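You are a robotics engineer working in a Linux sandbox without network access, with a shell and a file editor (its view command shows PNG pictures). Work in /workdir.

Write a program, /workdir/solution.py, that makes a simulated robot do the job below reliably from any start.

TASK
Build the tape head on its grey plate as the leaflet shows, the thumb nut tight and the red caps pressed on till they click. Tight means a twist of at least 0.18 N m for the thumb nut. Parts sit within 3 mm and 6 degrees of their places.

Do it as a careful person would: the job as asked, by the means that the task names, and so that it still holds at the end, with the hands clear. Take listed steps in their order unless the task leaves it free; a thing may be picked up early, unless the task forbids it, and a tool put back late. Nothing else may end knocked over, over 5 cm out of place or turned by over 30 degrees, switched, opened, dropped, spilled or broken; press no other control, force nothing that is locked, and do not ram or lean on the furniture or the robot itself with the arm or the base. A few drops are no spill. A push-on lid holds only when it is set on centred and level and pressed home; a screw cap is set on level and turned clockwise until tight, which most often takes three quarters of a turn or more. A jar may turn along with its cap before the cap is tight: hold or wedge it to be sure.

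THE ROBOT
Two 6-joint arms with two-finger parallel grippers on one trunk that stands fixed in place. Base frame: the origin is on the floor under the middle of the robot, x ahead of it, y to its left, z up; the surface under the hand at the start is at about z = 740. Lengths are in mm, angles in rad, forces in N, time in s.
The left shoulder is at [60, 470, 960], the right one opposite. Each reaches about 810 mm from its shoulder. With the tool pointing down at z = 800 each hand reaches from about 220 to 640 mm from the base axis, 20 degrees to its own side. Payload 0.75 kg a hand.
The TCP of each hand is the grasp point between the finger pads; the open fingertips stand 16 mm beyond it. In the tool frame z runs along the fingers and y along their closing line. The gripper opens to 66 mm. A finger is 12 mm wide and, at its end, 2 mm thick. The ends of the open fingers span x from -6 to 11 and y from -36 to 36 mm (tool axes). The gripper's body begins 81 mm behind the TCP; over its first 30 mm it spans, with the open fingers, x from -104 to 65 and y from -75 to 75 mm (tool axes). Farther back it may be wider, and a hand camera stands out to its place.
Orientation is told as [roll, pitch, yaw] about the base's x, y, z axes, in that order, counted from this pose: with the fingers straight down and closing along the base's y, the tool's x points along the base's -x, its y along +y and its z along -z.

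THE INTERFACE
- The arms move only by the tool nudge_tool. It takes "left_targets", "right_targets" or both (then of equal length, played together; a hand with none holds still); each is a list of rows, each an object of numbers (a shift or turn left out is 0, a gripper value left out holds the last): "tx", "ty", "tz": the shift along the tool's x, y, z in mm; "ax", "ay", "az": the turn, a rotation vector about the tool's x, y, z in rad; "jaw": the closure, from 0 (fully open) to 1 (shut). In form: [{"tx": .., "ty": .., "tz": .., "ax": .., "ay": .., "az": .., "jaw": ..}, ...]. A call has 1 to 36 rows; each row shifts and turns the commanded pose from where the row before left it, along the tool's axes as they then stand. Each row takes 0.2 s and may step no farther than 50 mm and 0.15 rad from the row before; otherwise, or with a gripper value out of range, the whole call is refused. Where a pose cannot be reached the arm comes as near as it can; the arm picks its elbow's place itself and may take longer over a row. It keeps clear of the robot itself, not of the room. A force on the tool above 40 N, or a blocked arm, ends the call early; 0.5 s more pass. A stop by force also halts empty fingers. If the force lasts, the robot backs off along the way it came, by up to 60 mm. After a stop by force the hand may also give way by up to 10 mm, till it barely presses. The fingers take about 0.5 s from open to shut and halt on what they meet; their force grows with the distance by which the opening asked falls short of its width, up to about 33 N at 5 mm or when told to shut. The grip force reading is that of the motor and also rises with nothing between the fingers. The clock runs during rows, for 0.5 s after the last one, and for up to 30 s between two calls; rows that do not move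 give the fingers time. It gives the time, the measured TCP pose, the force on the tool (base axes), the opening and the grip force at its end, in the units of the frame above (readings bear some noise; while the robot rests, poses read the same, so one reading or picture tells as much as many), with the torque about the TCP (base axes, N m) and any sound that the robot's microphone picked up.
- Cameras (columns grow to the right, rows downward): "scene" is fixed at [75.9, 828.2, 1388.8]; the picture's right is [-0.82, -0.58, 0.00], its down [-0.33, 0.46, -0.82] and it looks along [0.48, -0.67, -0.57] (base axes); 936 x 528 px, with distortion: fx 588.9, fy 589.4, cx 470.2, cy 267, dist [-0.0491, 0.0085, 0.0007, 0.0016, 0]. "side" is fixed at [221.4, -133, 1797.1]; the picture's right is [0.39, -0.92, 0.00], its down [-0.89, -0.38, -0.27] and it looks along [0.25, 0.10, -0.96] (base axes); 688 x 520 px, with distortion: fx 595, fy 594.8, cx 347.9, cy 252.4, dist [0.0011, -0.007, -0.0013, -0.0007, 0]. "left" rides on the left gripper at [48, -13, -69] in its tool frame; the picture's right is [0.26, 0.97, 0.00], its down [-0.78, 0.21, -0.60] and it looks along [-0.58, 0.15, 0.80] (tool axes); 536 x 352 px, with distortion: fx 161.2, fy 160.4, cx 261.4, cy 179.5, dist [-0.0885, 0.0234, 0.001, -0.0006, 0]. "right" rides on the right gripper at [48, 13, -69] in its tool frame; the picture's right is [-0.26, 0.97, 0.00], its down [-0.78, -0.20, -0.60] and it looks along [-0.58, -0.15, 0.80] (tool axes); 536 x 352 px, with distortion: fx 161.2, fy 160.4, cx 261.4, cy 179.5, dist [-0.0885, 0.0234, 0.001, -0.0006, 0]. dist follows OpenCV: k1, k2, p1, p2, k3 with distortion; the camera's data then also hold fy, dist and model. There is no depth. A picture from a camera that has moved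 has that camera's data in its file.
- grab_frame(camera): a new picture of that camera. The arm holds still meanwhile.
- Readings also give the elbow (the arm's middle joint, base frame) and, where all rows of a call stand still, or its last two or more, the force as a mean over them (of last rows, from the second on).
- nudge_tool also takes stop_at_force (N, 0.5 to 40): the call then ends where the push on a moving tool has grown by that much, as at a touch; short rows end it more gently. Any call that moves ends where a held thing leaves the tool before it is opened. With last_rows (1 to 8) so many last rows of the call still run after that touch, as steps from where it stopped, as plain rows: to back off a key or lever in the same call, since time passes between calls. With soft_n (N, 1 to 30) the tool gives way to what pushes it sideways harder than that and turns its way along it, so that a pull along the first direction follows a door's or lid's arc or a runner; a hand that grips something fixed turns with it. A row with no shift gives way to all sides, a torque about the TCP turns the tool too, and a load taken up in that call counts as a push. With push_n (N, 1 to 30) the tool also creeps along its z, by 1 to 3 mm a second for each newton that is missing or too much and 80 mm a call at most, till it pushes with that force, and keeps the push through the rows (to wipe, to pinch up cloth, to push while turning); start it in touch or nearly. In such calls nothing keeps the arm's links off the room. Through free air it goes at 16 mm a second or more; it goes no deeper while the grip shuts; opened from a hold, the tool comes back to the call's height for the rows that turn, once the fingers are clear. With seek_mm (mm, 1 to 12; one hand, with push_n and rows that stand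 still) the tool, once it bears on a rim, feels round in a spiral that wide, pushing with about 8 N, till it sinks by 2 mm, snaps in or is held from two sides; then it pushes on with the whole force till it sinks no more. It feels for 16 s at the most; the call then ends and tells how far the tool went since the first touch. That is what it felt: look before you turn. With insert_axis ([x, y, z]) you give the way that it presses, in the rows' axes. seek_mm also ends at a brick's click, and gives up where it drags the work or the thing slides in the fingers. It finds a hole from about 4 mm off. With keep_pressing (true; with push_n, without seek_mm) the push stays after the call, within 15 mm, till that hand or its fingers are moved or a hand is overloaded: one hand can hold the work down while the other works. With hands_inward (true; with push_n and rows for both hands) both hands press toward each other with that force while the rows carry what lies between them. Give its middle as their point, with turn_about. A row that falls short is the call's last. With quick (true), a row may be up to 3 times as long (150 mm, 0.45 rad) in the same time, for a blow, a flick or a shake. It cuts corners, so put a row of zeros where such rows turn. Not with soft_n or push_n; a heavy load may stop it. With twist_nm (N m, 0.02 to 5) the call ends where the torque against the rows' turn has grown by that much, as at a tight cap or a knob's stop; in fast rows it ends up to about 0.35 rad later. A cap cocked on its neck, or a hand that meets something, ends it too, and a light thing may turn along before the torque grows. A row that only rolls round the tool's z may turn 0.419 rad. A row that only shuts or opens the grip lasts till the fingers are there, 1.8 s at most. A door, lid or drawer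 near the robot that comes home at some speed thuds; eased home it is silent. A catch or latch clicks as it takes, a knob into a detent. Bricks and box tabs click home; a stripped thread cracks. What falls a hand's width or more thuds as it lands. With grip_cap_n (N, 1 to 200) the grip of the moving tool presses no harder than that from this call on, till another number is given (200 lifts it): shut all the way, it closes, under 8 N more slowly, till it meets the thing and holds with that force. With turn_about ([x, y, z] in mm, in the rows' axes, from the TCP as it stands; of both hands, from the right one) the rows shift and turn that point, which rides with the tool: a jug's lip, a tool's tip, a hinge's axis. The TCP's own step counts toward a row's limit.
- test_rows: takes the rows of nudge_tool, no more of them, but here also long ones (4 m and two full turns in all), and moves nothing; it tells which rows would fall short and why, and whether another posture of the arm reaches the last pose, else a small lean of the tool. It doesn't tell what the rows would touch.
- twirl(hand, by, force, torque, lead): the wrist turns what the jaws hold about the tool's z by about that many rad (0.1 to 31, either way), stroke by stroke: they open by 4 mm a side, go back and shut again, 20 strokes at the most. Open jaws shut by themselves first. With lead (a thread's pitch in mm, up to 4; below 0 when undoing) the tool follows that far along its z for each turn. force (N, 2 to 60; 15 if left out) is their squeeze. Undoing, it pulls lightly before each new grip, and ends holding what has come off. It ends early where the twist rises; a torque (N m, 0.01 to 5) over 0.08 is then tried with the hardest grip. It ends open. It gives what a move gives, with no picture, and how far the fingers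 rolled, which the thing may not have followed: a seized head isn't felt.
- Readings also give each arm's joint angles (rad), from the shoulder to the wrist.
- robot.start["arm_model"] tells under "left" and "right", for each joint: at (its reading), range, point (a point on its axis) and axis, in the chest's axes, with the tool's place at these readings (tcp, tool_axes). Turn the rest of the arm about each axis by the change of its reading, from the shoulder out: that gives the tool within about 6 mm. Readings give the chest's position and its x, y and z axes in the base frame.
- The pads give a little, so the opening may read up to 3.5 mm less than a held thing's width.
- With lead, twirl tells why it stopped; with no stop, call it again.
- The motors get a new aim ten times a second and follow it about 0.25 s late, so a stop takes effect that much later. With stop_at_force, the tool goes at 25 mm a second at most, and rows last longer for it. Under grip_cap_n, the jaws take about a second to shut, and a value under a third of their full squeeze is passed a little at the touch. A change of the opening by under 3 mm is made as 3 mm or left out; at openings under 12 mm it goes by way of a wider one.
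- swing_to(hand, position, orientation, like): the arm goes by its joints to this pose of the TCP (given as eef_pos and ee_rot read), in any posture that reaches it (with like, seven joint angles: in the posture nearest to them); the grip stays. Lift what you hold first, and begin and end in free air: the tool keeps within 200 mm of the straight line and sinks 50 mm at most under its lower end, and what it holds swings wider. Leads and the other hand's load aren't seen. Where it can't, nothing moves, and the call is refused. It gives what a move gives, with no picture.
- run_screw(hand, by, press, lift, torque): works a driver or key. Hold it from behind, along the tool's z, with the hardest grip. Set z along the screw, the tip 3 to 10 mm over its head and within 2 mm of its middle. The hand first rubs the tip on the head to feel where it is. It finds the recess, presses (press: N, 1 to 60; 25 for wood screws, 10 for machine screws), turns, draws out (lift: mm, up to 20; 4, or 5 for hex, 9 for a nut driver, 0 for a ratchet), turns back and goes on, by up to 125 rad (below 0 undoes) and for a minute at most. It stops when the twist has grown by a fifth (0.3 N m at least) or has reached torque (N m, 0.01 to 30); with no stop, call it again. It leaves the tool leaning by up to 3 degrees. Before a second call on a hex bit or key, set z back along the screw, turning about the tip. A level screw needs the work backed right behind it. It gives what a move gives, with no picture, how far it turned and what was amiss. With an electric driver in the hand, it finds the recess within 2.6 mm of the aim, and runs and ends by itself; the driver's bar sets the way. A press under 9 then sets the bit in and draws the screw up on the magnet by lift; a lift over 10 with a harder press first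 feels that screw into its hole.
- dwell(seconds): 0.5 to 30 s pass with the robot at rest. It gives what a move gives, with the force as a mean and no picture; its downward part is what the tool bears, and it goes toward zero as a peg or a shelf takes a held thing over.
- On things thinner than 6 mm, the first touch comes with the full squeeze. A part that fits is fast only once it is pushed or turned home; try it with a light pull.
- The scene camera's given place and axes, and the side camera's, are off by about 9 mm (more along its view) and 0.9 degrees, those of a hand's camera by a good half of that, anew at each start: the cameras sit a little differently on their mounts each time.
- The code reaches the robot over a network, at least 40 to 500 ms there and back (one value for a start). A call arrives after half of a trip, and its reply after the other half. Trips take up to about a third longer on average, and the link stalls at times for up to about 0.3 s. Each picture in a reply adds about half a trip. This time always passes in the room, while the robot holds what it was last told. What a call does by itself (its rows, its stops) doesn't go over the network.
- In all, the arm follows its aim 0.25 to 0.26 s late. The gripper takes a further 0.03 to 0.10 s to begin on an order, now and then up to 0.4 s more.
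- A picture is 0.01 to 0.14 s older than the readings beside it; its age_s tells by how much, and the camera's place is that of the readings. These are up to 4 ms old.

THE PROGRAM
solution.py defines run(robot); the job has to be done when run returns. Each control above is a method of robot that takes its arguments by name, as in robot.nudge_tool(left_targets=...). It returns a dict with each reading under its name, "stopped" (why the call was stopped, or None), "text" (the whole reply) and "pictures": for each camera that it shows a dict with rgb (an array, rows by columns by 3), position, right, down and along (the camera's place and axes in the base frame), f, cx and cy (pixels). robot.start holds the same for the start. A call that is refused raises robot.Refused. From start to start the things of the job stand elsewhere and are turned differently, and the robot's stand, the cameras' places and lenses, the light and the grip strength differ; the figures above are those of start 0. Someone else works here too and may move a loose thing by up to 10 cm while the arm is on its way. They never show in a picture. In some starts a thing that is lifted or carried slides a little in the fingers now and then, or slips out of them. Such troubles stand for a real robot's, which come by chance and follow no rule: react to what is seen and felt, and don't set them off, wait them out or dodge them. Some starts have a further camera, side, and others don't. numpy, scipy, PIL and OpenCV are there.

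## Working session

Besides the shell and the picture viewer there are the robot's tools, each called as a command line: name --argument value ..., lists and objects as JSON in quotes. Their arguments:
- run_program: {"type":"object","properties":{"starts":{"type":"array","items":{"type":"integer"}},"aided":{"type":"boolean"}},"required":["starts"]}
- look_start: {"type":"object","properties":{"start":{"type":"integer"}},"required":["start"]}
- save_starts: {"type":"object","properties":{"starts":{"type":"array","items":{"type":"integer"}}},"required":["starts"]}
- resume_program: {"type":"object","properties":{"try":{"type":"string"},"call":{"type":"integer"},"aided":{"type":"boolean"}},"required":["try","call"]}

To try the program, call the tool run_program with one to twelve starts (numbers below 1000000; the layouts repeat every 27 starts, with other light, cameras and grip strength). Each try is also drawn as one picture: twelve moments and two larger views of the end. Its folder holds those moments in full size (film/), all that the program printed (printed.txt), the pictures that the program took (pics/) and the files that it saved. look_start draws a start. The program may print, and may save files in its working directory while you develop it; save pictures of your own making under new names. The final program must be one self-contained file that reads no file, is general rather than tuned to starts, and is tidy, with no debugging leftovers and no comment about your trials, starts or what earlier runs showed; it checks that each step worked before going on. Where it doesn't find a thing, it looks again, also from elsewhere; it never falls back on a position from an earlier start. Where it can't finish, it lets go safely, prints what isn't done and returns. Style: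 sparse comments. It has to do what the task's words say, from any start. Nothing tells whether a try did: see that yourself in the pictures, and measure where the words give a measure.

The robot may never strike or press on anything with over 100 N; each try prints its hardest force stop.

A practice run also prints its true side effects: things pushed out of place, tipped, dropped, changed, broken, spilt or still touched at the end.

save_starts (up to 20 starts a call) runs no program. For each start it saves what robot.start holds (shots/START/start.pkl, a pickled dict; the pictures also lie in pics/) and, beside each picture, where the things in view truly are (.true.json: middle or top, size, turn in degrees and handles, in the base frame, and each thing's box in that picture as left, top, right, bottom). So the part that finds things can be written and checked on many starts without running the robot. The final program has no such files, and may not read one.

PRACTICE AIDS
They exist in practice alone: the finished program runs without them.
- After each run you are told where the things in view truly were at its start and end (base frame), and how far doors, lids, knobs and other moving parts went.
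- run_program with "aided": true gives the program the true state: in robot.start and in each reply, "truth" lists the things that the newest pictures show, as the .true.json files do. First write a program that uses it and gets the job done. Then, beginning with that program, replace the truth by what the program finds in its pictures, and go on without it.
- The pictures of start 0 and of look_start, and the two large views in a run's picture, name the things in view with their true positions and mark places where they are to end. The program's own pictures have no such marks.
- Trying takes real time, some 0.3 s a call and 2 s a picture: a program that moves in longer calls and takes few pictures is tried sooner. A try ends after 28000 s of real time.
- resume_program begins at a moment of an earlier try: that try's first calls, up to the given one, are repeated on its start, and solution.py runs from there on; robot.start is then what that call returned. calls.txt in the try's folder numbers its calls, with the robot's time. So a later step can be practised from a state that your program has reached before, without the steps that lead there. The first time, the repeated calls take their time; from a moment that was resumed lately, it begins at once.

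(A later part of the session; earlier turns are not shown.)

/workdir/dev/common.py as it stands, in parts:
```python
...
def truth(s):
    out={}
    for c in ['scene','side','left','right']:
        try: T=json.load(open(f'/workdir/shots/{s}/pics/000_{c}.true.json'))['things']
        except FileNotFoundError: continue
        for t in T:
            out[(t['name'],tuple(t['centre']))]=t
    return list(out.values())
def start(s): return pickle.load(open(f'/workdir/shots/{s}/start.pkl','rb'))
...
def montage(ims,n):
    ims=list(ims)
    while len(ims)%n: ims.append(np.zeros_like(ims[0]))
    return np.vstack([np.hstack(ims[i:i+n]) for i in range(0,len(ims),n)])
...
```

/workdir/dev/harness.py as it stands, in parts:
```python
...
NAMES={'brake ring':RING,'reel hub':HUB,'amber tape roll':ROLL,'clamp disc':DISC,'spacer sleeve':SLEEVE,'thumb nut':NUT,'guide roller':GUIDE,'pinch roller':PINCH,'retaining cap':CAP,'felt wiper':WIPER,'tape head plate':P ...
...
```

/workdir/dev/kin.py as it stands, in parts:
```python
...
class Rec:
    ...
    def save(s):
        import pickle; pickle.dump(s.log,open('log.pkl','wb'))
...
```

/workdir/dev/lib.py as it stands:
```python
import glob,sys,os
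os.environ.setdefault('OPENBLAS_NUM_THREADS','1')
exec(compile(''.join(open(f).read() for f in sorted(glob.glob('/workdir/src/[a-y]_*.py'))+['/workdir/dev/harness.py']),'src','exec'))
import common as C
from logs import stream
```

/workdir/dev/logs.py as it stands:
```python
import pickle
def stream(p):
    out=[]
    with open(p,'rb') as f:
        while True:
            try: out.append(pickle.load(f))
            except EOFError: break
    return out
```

View /workdir/v/a.png

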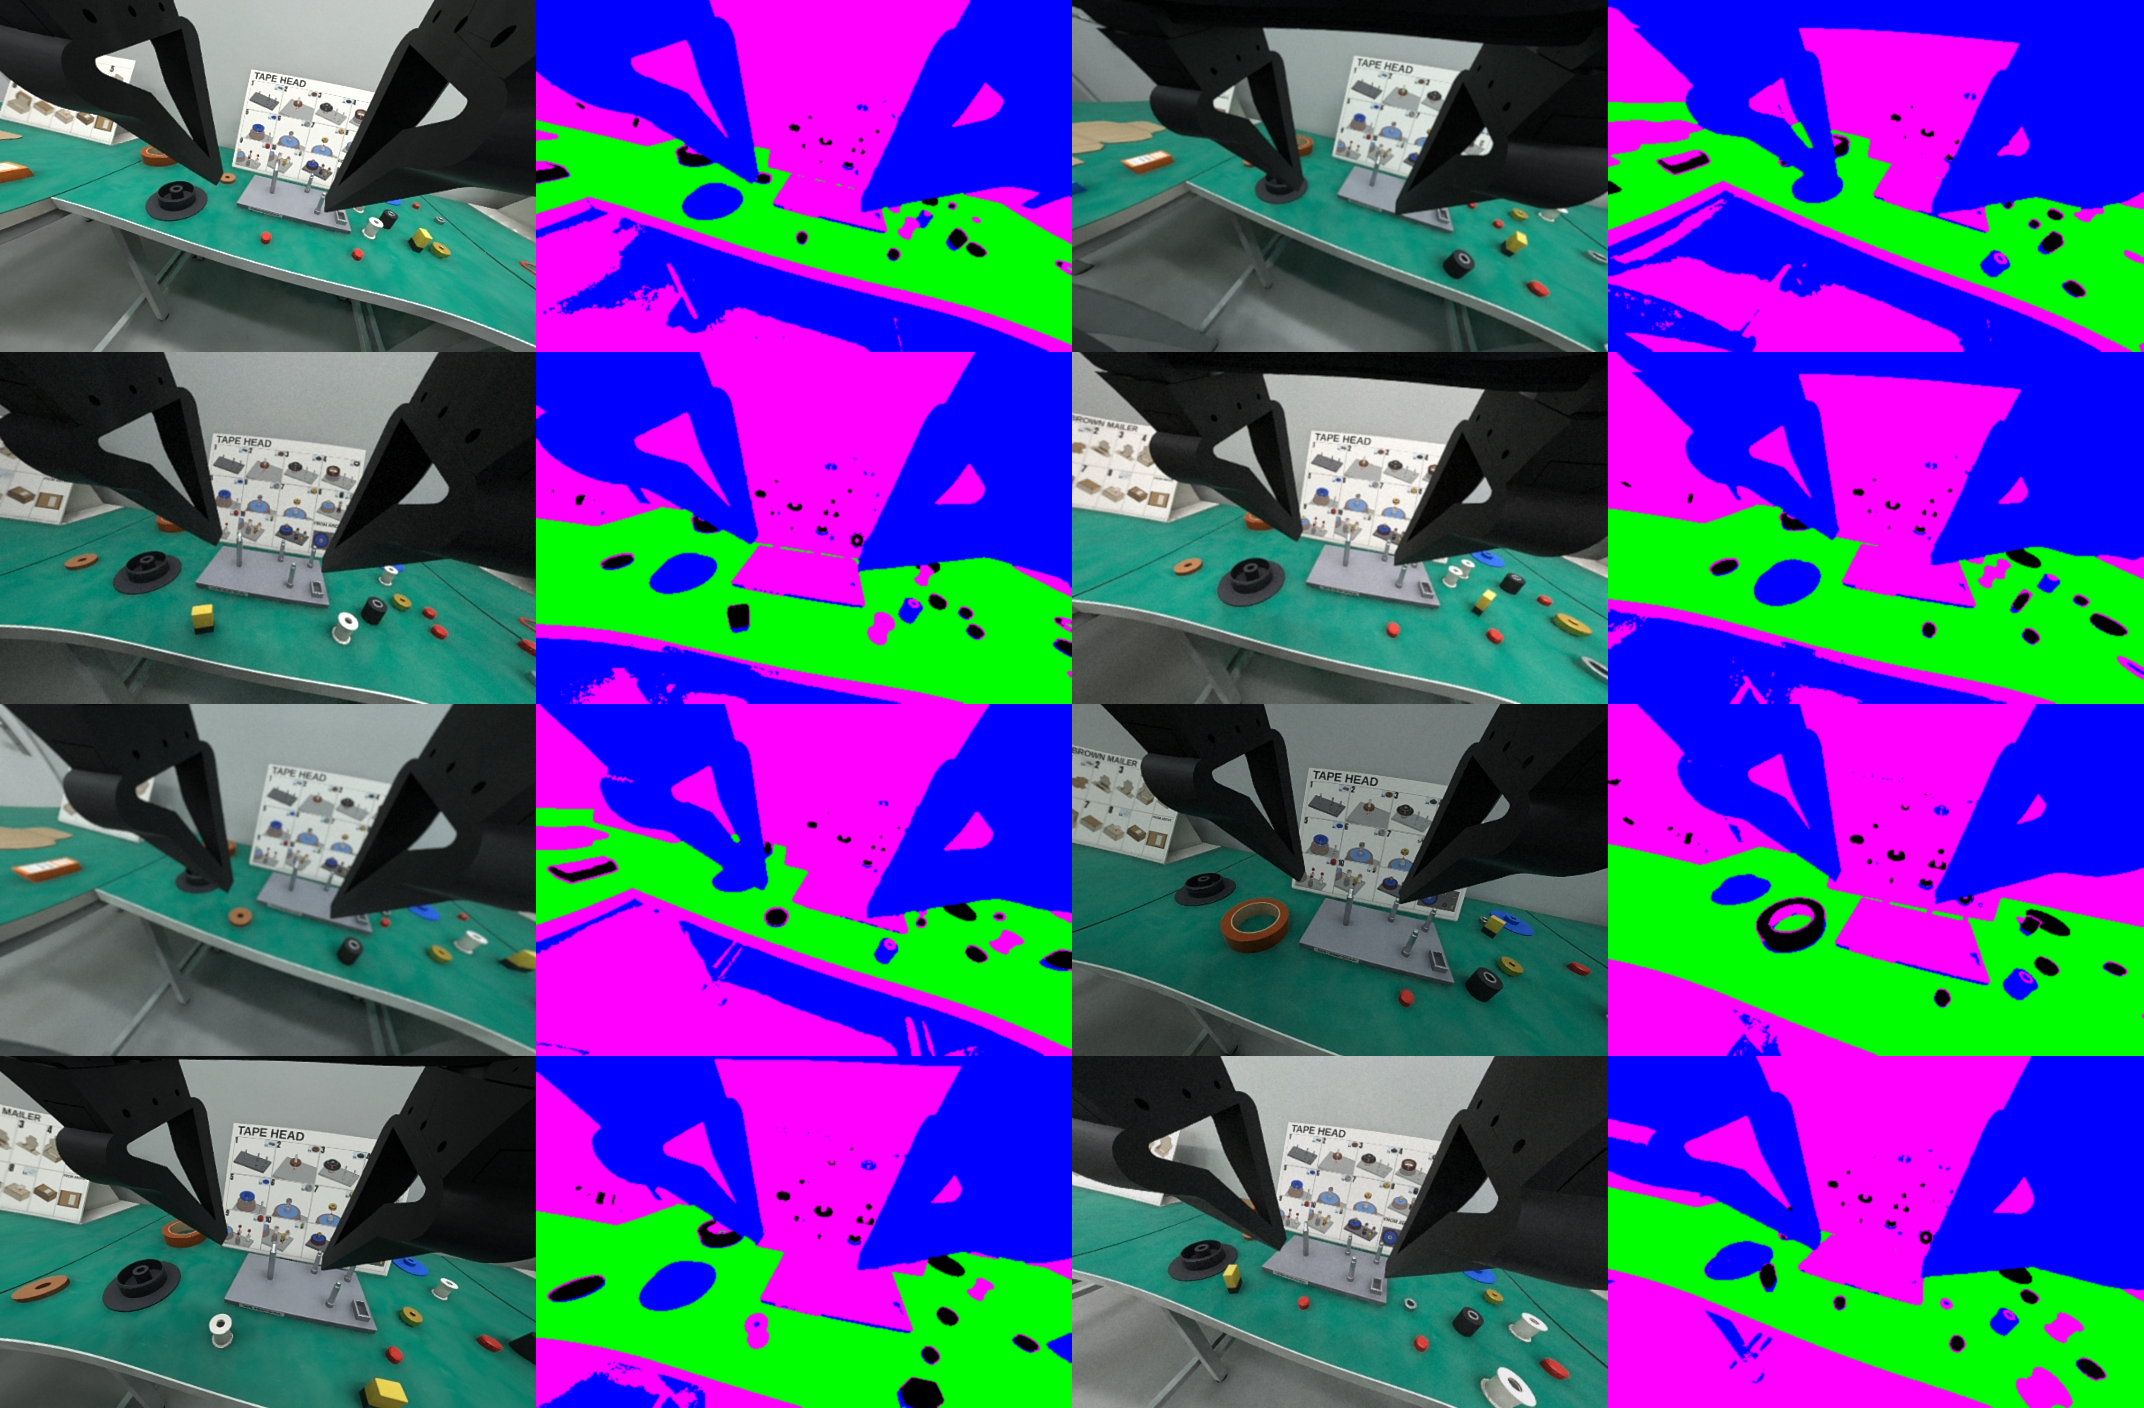

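```bash
cd /workdir/dev; cat > t21.py <<'E'
from lib import *
rows=[]
for s in range(27):
    T=C.truth(s); p=[t for t in T if t['name']=='tape head plate']
    if not p: print(s,'no plate'); continue
    c=np.array(p[0]['centre'])
    P=[(t['name'].split()[-1],*(np.array(t['centre'])-c)[:2].astype(int).tolist()) for t in T if t['name'] in NAMES and t['name']!='tape head plate']
    P.sort(key=lambda p:p[1])
    print(s,c[:2],len(P),P[:2],P[-2:])
E
python3 t21.py; cat > t22.py <<'E'
from lib import *
ims=[cv2.resize(C.start(s)['pictures']['scene']['rgb'],(520,300),interpolation=cv2.INTER_AREA) for s in range(12)]
C.save('a',C.montage(ims,3))
E
python3 t22.py
```

```text
0 no plate
1 [435.  78.] 13 [('roller', -135, -250), ('hub', -98, 251)] [('nut', 199, -369), ('roller', 206, -284)]
2 no plate
3 [485. 128.] 13 [('cap', -143, -94), ('roller', -140, -304)] [('disc', 147, -368), ('roll', 190, 263)]
4 [435.  78.] 13 [('cap', -148, 120), ('wiper', -121, 38)] [('disc', 87, -344), ('roll', 102, 312)]
5 [435.  78.] 13 [('roller', -145, -218), ('cap', -108, -334)] [('disc', 157, -355), ('ring', 207, 287)]
6 [435.  78.] 13 [('cap', -167, -313), ('wiper', -152, -92)] [('roll', 98, 313), ('disc', 160, -302)]
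7 [435.  78.] 13 [('cap', -130, -103), ('roller', -120, -332)] [('roll', 121, 331), ('nut', 170, -387)]
8 [435.  78.] 13 [('roller', -126, -344), ('roller', -122, 52)] [('disc', 137, -338), ('roll', 159, 340)]
9 [435.  78.] 13 [('cap', -143, 76), ('roller', -116, -114)] [('wiper', 121, -424), ('roll', 158, 333)]
10 [435.  78.] 13 [('roller', -130, -23), ('roller', -111, -321)] [('ring', 145, 277), ('cap', 178, -394)]
11 no plate
12 [435.  78.] 13 [('cap', -145, -194), ('roller', -127, -49)] [('disc', 122, -364), ('roll', 125, 288)]
13 [485.  78.] 13 [('roller', -120, -52), ('nut', -119, -264)] [('disc', 182, -341), ('wiper', 203, -247)]
14 [435.  78.] 13 [('wiper', -141, -309), ('roller', -123, 38)] [('roll', 174, 345), ('cap', 211, -327)]
15 [435.  78.] 13 [('cap', -162, 49), ('wiper', -132, -360)] [('roll', 109, 310), ('cap', 213, -335)]
16 [435.  78.] 13 [('roller', -130, -294), ('cap', -122, 25)] [('roll', 102, 353), ('disc', 162, -296)]
17 [435.  78.] 13 [('wiper', -150, -162), ('roller', -134, -20)] [('disc', 182, -352), ('cap', 182, -247)]
18 [485.  78.] 13 [('nut', -144, -212), ('ring', -139, 373)] [('roll', 96, 338), ('disc', 170, -373)]
19 [435.  78.] 13 [('cap', -148, -57), ('roller', -133, 71)] [('roll', 147, 367), ('nut', 207, -408)]
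20 no plate
21 [435.  78.] 13 [('cap', -147, -164), ('cap', -140, -9)] [('disc', 138, -313), ('wiper', 146, -409)]
22 [485.  78.] 13 [('cap', -125, -34), ('sleeve', -119, -310)] [('roll', 150, 356), ('disc', 154, -349)]
23 [435.  78.] 13 [('roller', -146, -112), ('ring', -115, 379)] [('roll', 117, 344), ('disc', 173, -404)]
24 [485. 178.] 13 [('roller', -153, -267), ('wiper', -122, 138)] [('disc', 119, -364), ('roll', 143, 360)]
25 [435.  78.] 13 [('roller', -134, -72), ('wiper', -133, -125)] [('roll', 98, 389), ('disc', 151, -322)]
26 [485. 128.] 13 [('cap', -169, -299), ('nut', -144, -394)] [('cap', 166, -349), ('roll', 179, 280)]
```

View /workdir/v/a.png

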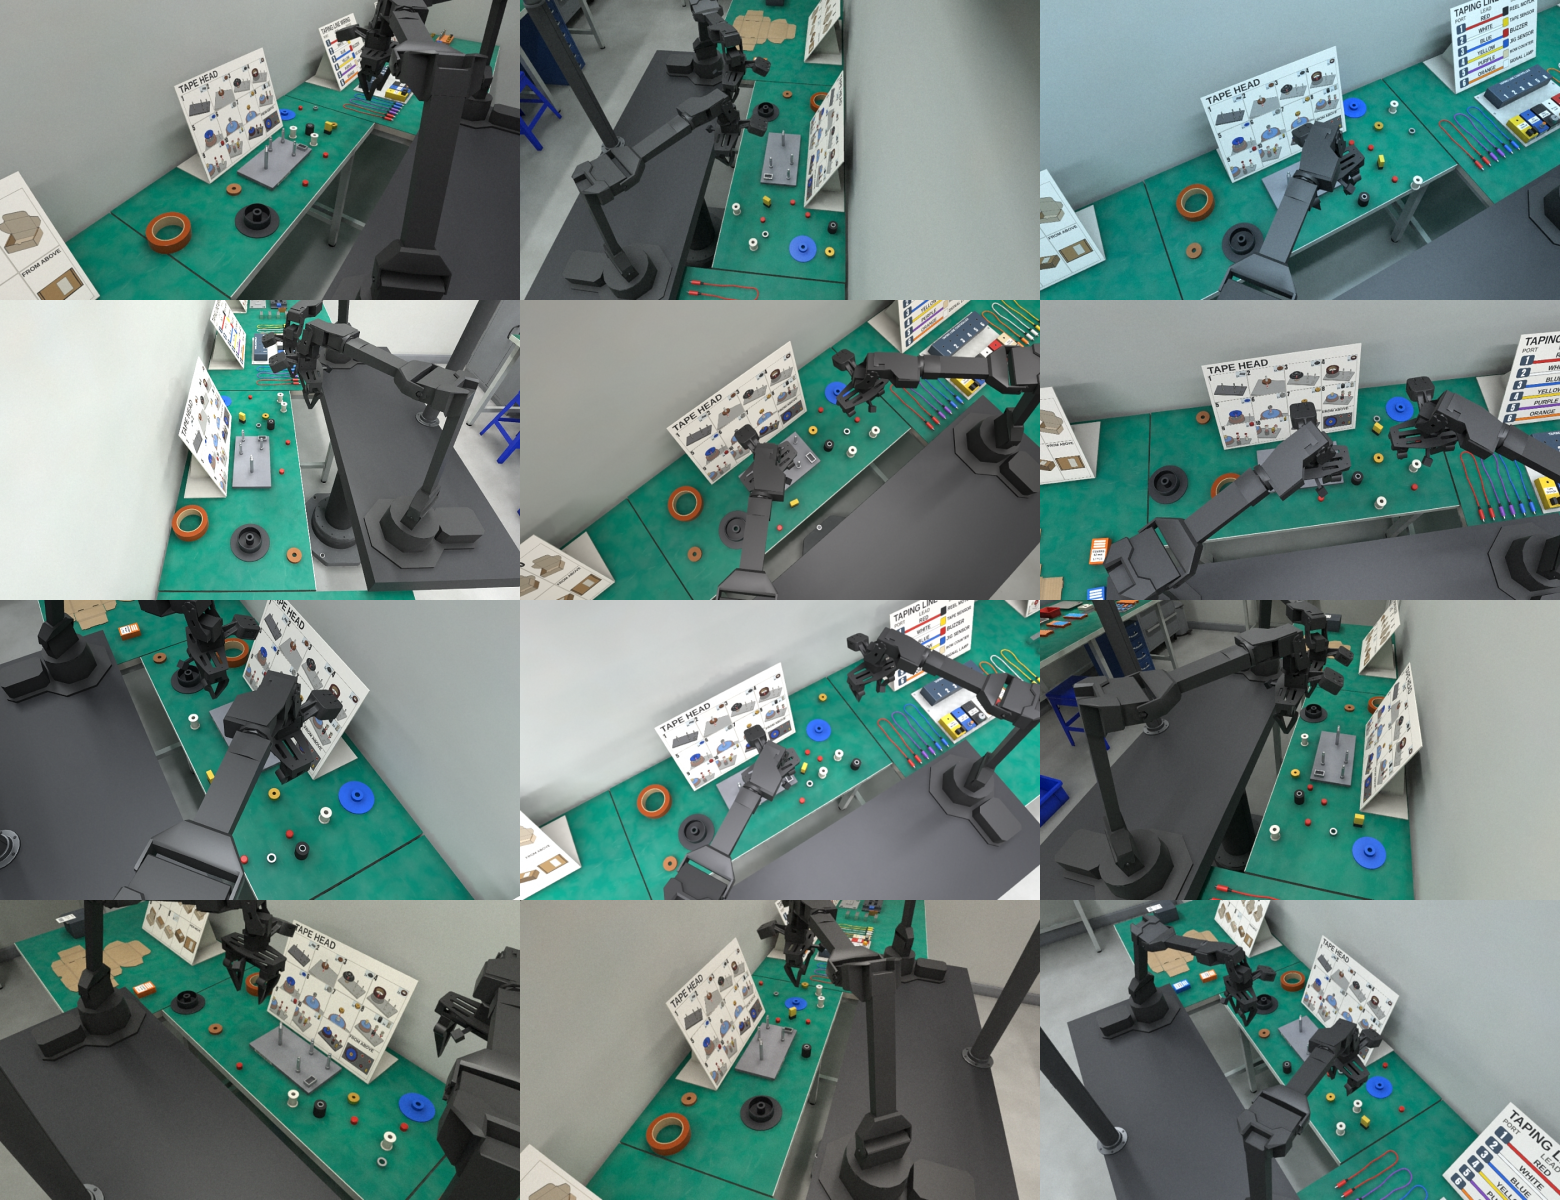

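```bash
cd /workdir/dev; cat > t21.py <<'E'
from lib import *
for s in range(27):
    T=C.truth(s); p=[t for t in T if t['name']=='tape head plate']
    if not p: print(s,[ (t['name'],t['centre']) for t in T if 'plate' in t['name'] or 'leaf' in t['name']]); continue
    c=np.array(p[0]['centre'])
    print(s,c,p[0]['yaw'],[((np.array(t['centre'])-c).tolist(),t['yaw']) for t in T if t['name']=='leaflet' and abs(t['centre'][1]-c[1])<300])
E
python3 t21.py
```

```text
0 []
1 [435.  78. 789.] -90.0 [([176.0, 0.0, 94.0], -90.0)]
2 []
3 [485. 128. 789.] -90.0 []
4 [435.  78. 789.] -90.0 [([176.0, 0.0, 94.0], -90.0)]
5 [435.  78. 789.] -90.0 [([169.0, 19.0, 94.0], -87.0)]
6 [435.  78. 789.] -90.0 [([159.0, 2.0, 94.0], -90.0)]
7 [435.  78. 789.] -90.0 [([168.0, -8.0, 94.0], -88.0)]
8 [435.  78. 789.] -90.0 [([176.0, 0.0, 94.0], -90.0)]
9 [435.  78. 789.] -90.0 [([156.0, 5.0, 94.0], -90.0)]
10 [435.  78. 789.] -90.0 [([157.0, 8.0, 94.0], -90.0)]
11 []
12 [435.  78. 789.] -90.0 [([167.0, -39.0, 94.0], -91.0)]
13 [485.  78. 789.] -90.0 [([169.0, 8.0, 94.0], -89.0)]
14 [435.  78. 789.] -90.0 [([176.0, 0.0, 94.0], -90.0)]
15 [435.  78. 789.] -90.0 [([175.0, 12.0, 94.0], -90.0)]
16 [435.  78. 789.] -90.0 []
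17 [435.  78. 789.] -90.0 [([178.0, 9.0, 94.0], -89.0)]
18 [485.  78. 789.] -90.0 [([168.0, -4.0, 94.0], -87.0)]
19 [435.  78. 789.] -90.0 [([167.0, 8.0, 94.0], -90.0)]
20 []
21 [435.  78. 789.] -90.0 [([163.0, -20.0, 94.0], -91.0)]
22 [485.  78. 789.] -90.0 [([168.0, 7.0, 94.0], -93.0)]
23 [435.  78. 789.] -90.0 []
24 [485. 178. 789.] -90.0 [([169.0, 8.0, 94.0], -90.0)]
25 [435.  78. 789.] -90.0 [([176.0, 0.0, 94.0], -90.0)]
26 [485. 128. 789.] -90.0 [([173.0, -28.0, 94.0], -90.0)]
```

```bash
cd /workdir/dev; grep -n -B12 -A12 "snap" ../runs/013_start1/printed.txt | cut -c1-220 | head -70; python3 - <<'E'
from lib import *
L=stream('/workdir/runs/013_start1/log.pkl')
for n,k,r in L:
    if 'snap' in r.get('text',''): print({a:b for a,b in r.items() if a not in('pictures','truth')})
E
```

```text
112-462 look right [-0.05 -0.1  -0.12  0.18 -0.19 -0.18] roller:31/0.27 cap:29/0.59 cap:45/0.83 plate:66/0.22 leaflet:8/0.11
113-     held [ 1.9  -0.07  0.37  0.14 -2.16 -0.03] w 17.1 [ 498.35 -115.98  768.1 ] [([398.0, -197.0, 747.0], 0), ([497.0, -117.0, 770.0], 0), ([554.0, -161.0, 747.0], 0)]
114-464 look right [ 0.06  0.36 -0.13 -0.79  0.73  0.43] hub:24/0.44 roll:18/0.87 disc:4/0.27 roller:9/0.00 roller:80/0.88 roller:55/0.44 cap:25/0.62 plate:142/0.66 leaflet:34/0.66
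115-     held [ 1.82 -0.1   0.48  0.17 -3.03 -0.02] w 17.1 [397.48  26.47 834.56] [([398.0, -197.0, 747.0], 0), ([397.0, 26.0, 835.0], 0), ([554.0, -161.0, 747.0], 0)]
116-468 look right [-0.19 -0.15  0.07  0.23 -0.26 -0.04] hub:22/0.33 roll:17/0.77 disc:2/0.83 roller:75/0.81 roller:58/0.49 cap:26/0.59 plate:140/0.67 leaflet:30/0.86
117-     held [ 1.79 -0.1   0.53  0.13 -3.71 -0.02] w 17.1 [399.76  25.66 820.09] [([398.0, -197.0, 747.0], 0), ([399.0, 25.0, 821.0], 0), ([554.0, -161.0, 747.0], 0)]
118-aligned [ 0.34 -0.04 -0.06 -0.88 -0.52]
119-69.0 [ 0.44  0.08  0.26 -2.34 -2.53] [2.1 2.3 3.7]
120-66.0 [ 0.37  0.35  0.98 -2.05 -2.3 ] [-4.4 -6.1  3. ]
121-61 [ 0.57  0.56  2.49 -4.99 -6.83] [-5.3 -7.7  5.9]
122-59.5 [ 0.67  0.74  4.01 -4.05 -5.52] [-5.3 -7.8  5.7]
123-5 [ 0.7   0.76  2.41 -2.53 -3.12] [-4.2 -6.3  7.1]
124:   <478 nudge_tool> heard: snap
125-10 [ 0.7   0.58  1.62 -1.81 -2.24] [1.9 2.1 8.1]
126-15 [ 0.86  0.76  1.4  -3.1  -4.04] [ 6.4  7.8 15.7]
127-20 [ 0.2   0.11 -0.97  0.85 -0.26] [ 5.1  7.8 21.3]
128-25 [ 0.57 -0.03 -1.23 -3.63  1.06] [ 4.7  7.2 30.5]
129-   <482 nudge_tool> stops so far: 1, the hardest at 42 N | stopped in row 2 (right hand): the force on the tool passed its limit at 42 N (the readings are from after the stop); the commanded pose is now the measured 
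130-Traceback (most recent call last):
131-  File "<frozen runpy>", line 203, in _run_module_as_main
132-  File "<frozen runpy>", line 88, in _run_code
135-  File "solution.py", line 1105, in run
136-    for s in J.sites[6:]: J.fill(s)
{'stopped': None, 'text': "time_s: 916.8\nleft_eef_pos: [260.6, 397.5, 969.6]\nleft_ee_rot: [0.012, -0.038, 0.0]\nleft_force: [-0.5, -0.2, -0.4]\nleft_moment: [0.03, -0.02, 0.0]\nleft_gripper_width: 49.7\nleft_gripper_force: 0.1\nleft_joint angles: [0.372, -0.461, 0.0, 2.323, -0.026, 1.25, 0.379]\nleft_elbow: [-15.0, 498.9, 1255.0]\nright_eef_pos: [400.6, 18.1, 821.4]\nright_ee_rot: [0.044, -0.277, 0.925]\nright_force: [1.9, 2.1, 8.1]\nright_moment: [-0.05, -0.13, 0.03]\nright_gripper_width: 16.8\nright_gripper_force: 24.1\nright_joint angles: [0.949, 0.82, 0.0, 1.117, 0.047, 0.927, -0.007]\nright_elbow: [212.0, -258.9, 1121.0]\nright joints allow a turn about the tool's z of: [2.967, -2.967]\nchest position: [0.2, 0.2, 959.9]\nchest axes: [[1.0, 0.0, -0.0001], [0.0, 1.0, -0.0002], [0.0001, 0.0002, 1.0]]\nheard: snap", 'time_s': 916.8, 'left_eef_pos': [260.6, 397.5, 969.6], 'left_ee_rot': [0.012, -0.038, 0.0], 'left_force': [-0.5, -0.2, -0.4], 'left_moment': [0.03, -0.02, 0.0], 'left_gripper_width': 49.7, 'left_gripper_force': 0.1, 'left_joint angles': [0.372, -0.461, 0.0, 2.323, -0.026, 1.25, 0.379], 'left_elbow': [-15.0, 498.9, 1255.0], 'right_eef_pos': [400.6, 18.1, 821.4], 'right_ee_rot': [0.044, -0.277, 0.925], 'right_force': [1.9, 2.1, 8.1], 'right_moment': [-0.05, -0.13, 0.03], 'right_gripper_width': 16.8, 'right_gripper_force': 24.1, 'right_joint angles': [0.949, 0.82, 0.0, 1.117, 0.047, 0.927, -0.007], 'right_elbow': [212.0, -258.9, 1121.0], "right joints allow a turn about the tool's z of": [2.967, -2.967], 'chest position': [0.2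, 0.2, 959.9], 'chest axes': [[1.0, 0.0, -0.0001], [0.0, 1.0, -0.0002], [0.0001, 0.0002, 1.0]], 'heard': 'snap'}
```

```bash
cd /workdir; grep -v look runs/013_start1/printed.txt | cut -c1-160 | head -90
```

```text
regrip [-0.7   0.24  1.26] 93.09424855509498
stroke 0.0821691325593846 [-0.33  0.18 16.46] 28.3 [ 5.6 -6.1 -3.9]
regrip [-0.1   0.29  0.83] 92.31800821409699
stroke 0.03888248496323068 [-0.45 -0.1  15.39] 29.0 [ 6.4 -6.3 -0.4]
regrip [ 0.38 -0.12 -0.79] 91.36664865596173
stroke -0.039807589629880506 [ 0.01  0.33 13.49] 29.0 [-2.8  3.2  0.3]
regrip [-0.    0.37 -0.26] 90.53406026296356
stroke 0.005530712251396709 [ 0.09  0.11 14.39] 28.3 [ 4.6 -4.1 -3. ]
regrip [ 0.27 -0.19  0.16] 89.54022080219389
stroke -0.01789452865356834 [ 0.11  0.11 14.28] 28.3 [-4.3  4.5  2.7]
regrip [-0.29  0.42  0.12] 89.0234850015062
stroke 0.04137108349399473 [-0.79 -0.15 14.82] 29.0 [ 8.9 -8.3  0. ]
regrip [ 0.04 -0.25 -0.32] 87.94944330116563
stroke 0.05219940998636055 [ 0.16  0.03 14.19] 29.0 [-0.2  0.7 -1.5]
regrip [ 0.23 -0.45  0.49] 86.74667276465695
   <305 nudge_tool> stopped in row 19 (left hand): the torque grew by the amount asked; the commanded pose is now the measured one
regrip [-1.03  0.43  0.23] 85.8726271371818
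check 0.23466492630205243 0.040126784228612704 29.0
check 0.18805423317179493 0.040126784228612704 29.0
check 0.008303663842543552 0.040126784228612704 28.7
check 0.06263732430095453 0.040126784228612704 28.3
check 0.22666942047396194 0.040126784228612704 28.3
check 0.23371737381193647 0.040126784228612704 28.3
check 0.2342304120690225 0.040126784228612704 28.3
check 0.004220735947279633 0.040126784228612704 28.3
check 0.31229165967815964 0.040126784228612704 27.6
check 0.04383176885958532 0.040126784228612704 27.3
check 0.11011382754501822 0.040126784228612704 26.6
check 0.18892980953287242 0.040126784228612704 26.2
check 0.1543024142352621 0.040126784228612704 25.9
check 0.37681246021666415 0.040126784228612704 25.9
regrip [-0.   -0.34 -0.05] 86.21763527347827
   <337 nudge_tool> stopped in row 2 (left hand): the torque grew by the amount asked; the commanded pose is now the measured one
regrip [-1.47  0.39 -1.25] 86.35835235424804
check 0.13711463325231574 0.04137108349399473 28.3
check 0.35278424540595255 0.04137108349399473 28.3
check 0.3807388295142046 0.04137108349399473 28.3
check 0.37284325111125366 0.04137108349399473 28.7
CHECKPOINT 353 pinch roller t 671.3 435.1
PLAN pinch roller 2.2302130896647423 right 0.8 False 0.7262201385739078 None 0.37107480112050806
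     held [-0.54 -0.08 -0.02  0.31  1.82  0.01] w 30.8 [ 639.93 -206.23  772.47] [([639.0, -207.0, 773.0], 1)]
     held [-0.49 -0.11 -0.06  1.17  1.31  0.  ] w 30.8 [396.49  22.04 845.02] [([397.0, 22.0, 845.0], 1)]
     held [-0.51 -0.1  -0.1   1.59 -0.78  0.  ] w 30.8 [397.03  24.76 828.89] [([397.0, 25.0, 829.0], 0)]
aligned [-1.55  0.14 -1.4   3.36  0.97]
69.0 [0.11 0.41 1.01 1.98 0.96] [ -3.6 -10.1   2.3]
66.0 [ 0.33  1.11  2.03  2.52 -8.06] [-1.4 -0.9  5.6]
62.0 [-0.13  0.42  0.53 -2.31 -1.12] [-1.  -2.8  2.9]
57.0 [-0.21  0.41  1.07 -1.27  0.15] [-3.  -3.1  5.4]
51.0 [ 0.03  0.52  3.27 -4.42 -2.28] [-3.1 -3.2  7. ]
seated [-0.03 -0.07  2.2   0.23 -0.42 -0.  ]
CHECKPOINT 385 guide roller t 679.5 738.1
PLAN guide roller 1.7635435180038481 right 0.45 False 1.6901061703330575 None 1.0449607938218513
     held [ 1.45 -0.1   0.32  0.32  0.35 -0.03] w 24.1 [ 302.09 -169.49  783.62] [([302.0, -170.0, 784.0], 1), ([381.0, -296.0, 759.0], 0)]
     held [ 1.48 -0.11  0.28  0.4  -0.51 -0.03] w 24.1 [473.46  50.93 845.68] [([473.0, 50.0, 846.0], 1), ([381.0, -296.0, 759.0], 0)]
     held [ 1.48 -0.11  0.27  0.58 -0.72 -0.02] w 24.1 [477.71  49.68 833.05] [([477.0, 49.0, 833.0], 0), ([381.0, -296.0, 759.0], 0)]
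aligned [-0.16  0.62  0.54  3.05 -3.72]
69.0 [ 0.72  0.25  1.46 -2.91 -2.8 ] [-2.  -2.9  3.2]
66.0 [ 0.52 -0.06  0.88 -0.68 -0.42] [-3.3 -3.   2.4]
62.0 [ 1.39  0.38  2.34 -3.72 -1.29] [-1.7 -1.9  3.2]
57.0 [ 1.55  1.    4.73 -7.11 -3.59] [1.5 3.1 6.1]
seated [ 0.    0.12  2.22 -0.78 -0.26 -0.  ]
CHECKPOINT 418 guide roller t 679.5 802.5
PLAN guide roller 0.7852222864051883 right 0.3 False 1.297027365570326 None 0.8305853655355514
     held [ 0.76 -0.17 -0.31  0.36 -5.09 -0.03] w 23.8 [ 385.19 -295.61  782.81] [([477.0, 51.0, 783.0], 0), ([384.0, -296.0, 783.0], 1)]
     held [ 0.85 -0.19 -0.36  0.07 -6.42 -0.04] w 23.8 [469.06 -18.62 845.98] [([477.0, 51.0, 783.0], 0), ([469.0, -19.0, 846.0], 1)]
     held [ 0.92 -0.2  -0.38 -0.17 -7.56 -0.04] w 23.8 [471.11 -18.98 833.73] [([477.0, 51.0, 783.0], 0), ([470.0, -19.0, 834.0], 0)]
aligned [-0.18 -0.38 -0.08  1.93  1.54]
69.0 [-0.21 -0.27  0.49  1.37  3.37] [2.5 1.  3.2]
66.0 [-0.43 -0.4   0.61  3.37  3.19] [1.5 0.5 4.1]
62.0 [-0.1  -0.15  0.13  3.14  2.9 ] [-0.2  0.2  3.7]
57.0 [-0.01  0.01 -0.04  3.09  2.91] [1.2 1.2 2.4]
51.0 [ 0.08 -0.08  0.37  2.53  2.51] [2.4 1.2 3.4]
43.0 [-0.   -0.06  0.76  2.52  2.56] [1.8 2.3 3.5]
30.0 [ 0.27 -0.17  0.82  2.46  2.42] [1.2 2.  3.9]
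22 [ 0.48 -0.14  1.99  1.23  1.68] [1.1 1.4 5.7]
20.5 [0.68 0.1  3.46 0.24 0.63] [-1.4 -1.2  7.4]
seated [ 0.16 -0.11  2.47  0.95  0.39  0.  ]
CHECKPOINT 450 red cap t 679.5 867.3
PLAN red cap 1.4203878071673932 right 0.3 False 0.9806346370629264 None 0.9711428912833949
     held [ 1.9  -0.07  0.37  0.14 -2.16 -0.03] w 17.1 [ 498.35 -115.98  768.1 ] [([398.0, -197.0, 747.0], 0), ([497.0, -117.0, 770.0], 0), ([554.0, -161.0, 747
     held [ 1.82 -0.1   0.48  0.17 -3.03 -0.02] w 17.1 [397.48  26.47 834.56] [([398.0, -197.0, 747.0], 0), ([397.0, 26.0, 835.0], 0), ([554.0, -161.0, 747.0], 
     held [ 1.79 -0.1   0.53  0.13 -3.71 -0.02] w 17.1 [399.76  25.66 820.09] [([398.0, -197.0, 747.0], 0), ([399.0, 25.0, 821.0], 0), ([554.0, -161.0, 747.0], 
aligned [ 0.34 -0.04 -0.06 -0.88 -0.52]
69.0 [ 0.44  0.08  0.26 -2.34 -2.53] [2.1 2.3 3.7]
66.0 [ 0.37  0.35  0.98 -2.05 -2.3 ] [-4.4 -6.1  3. ]
61 [ 0.57  0.56  2.49 -4.99 -6.83] [-5.3 -7.7  5.9]
59.5 [ 0.67  0.74  4.01 -4.05 -5.52] [-5.3 -7.8  5.7]
5 [ 0.7   0.76  2.41 -2.53 -3.12] [-4.2 -6.3  7.1]
   <478 nudge_tool> heard: snap
10 [ 0.7   0.58  1.62 -1.81 -2.24] [1.9 2.1 8.1]
```

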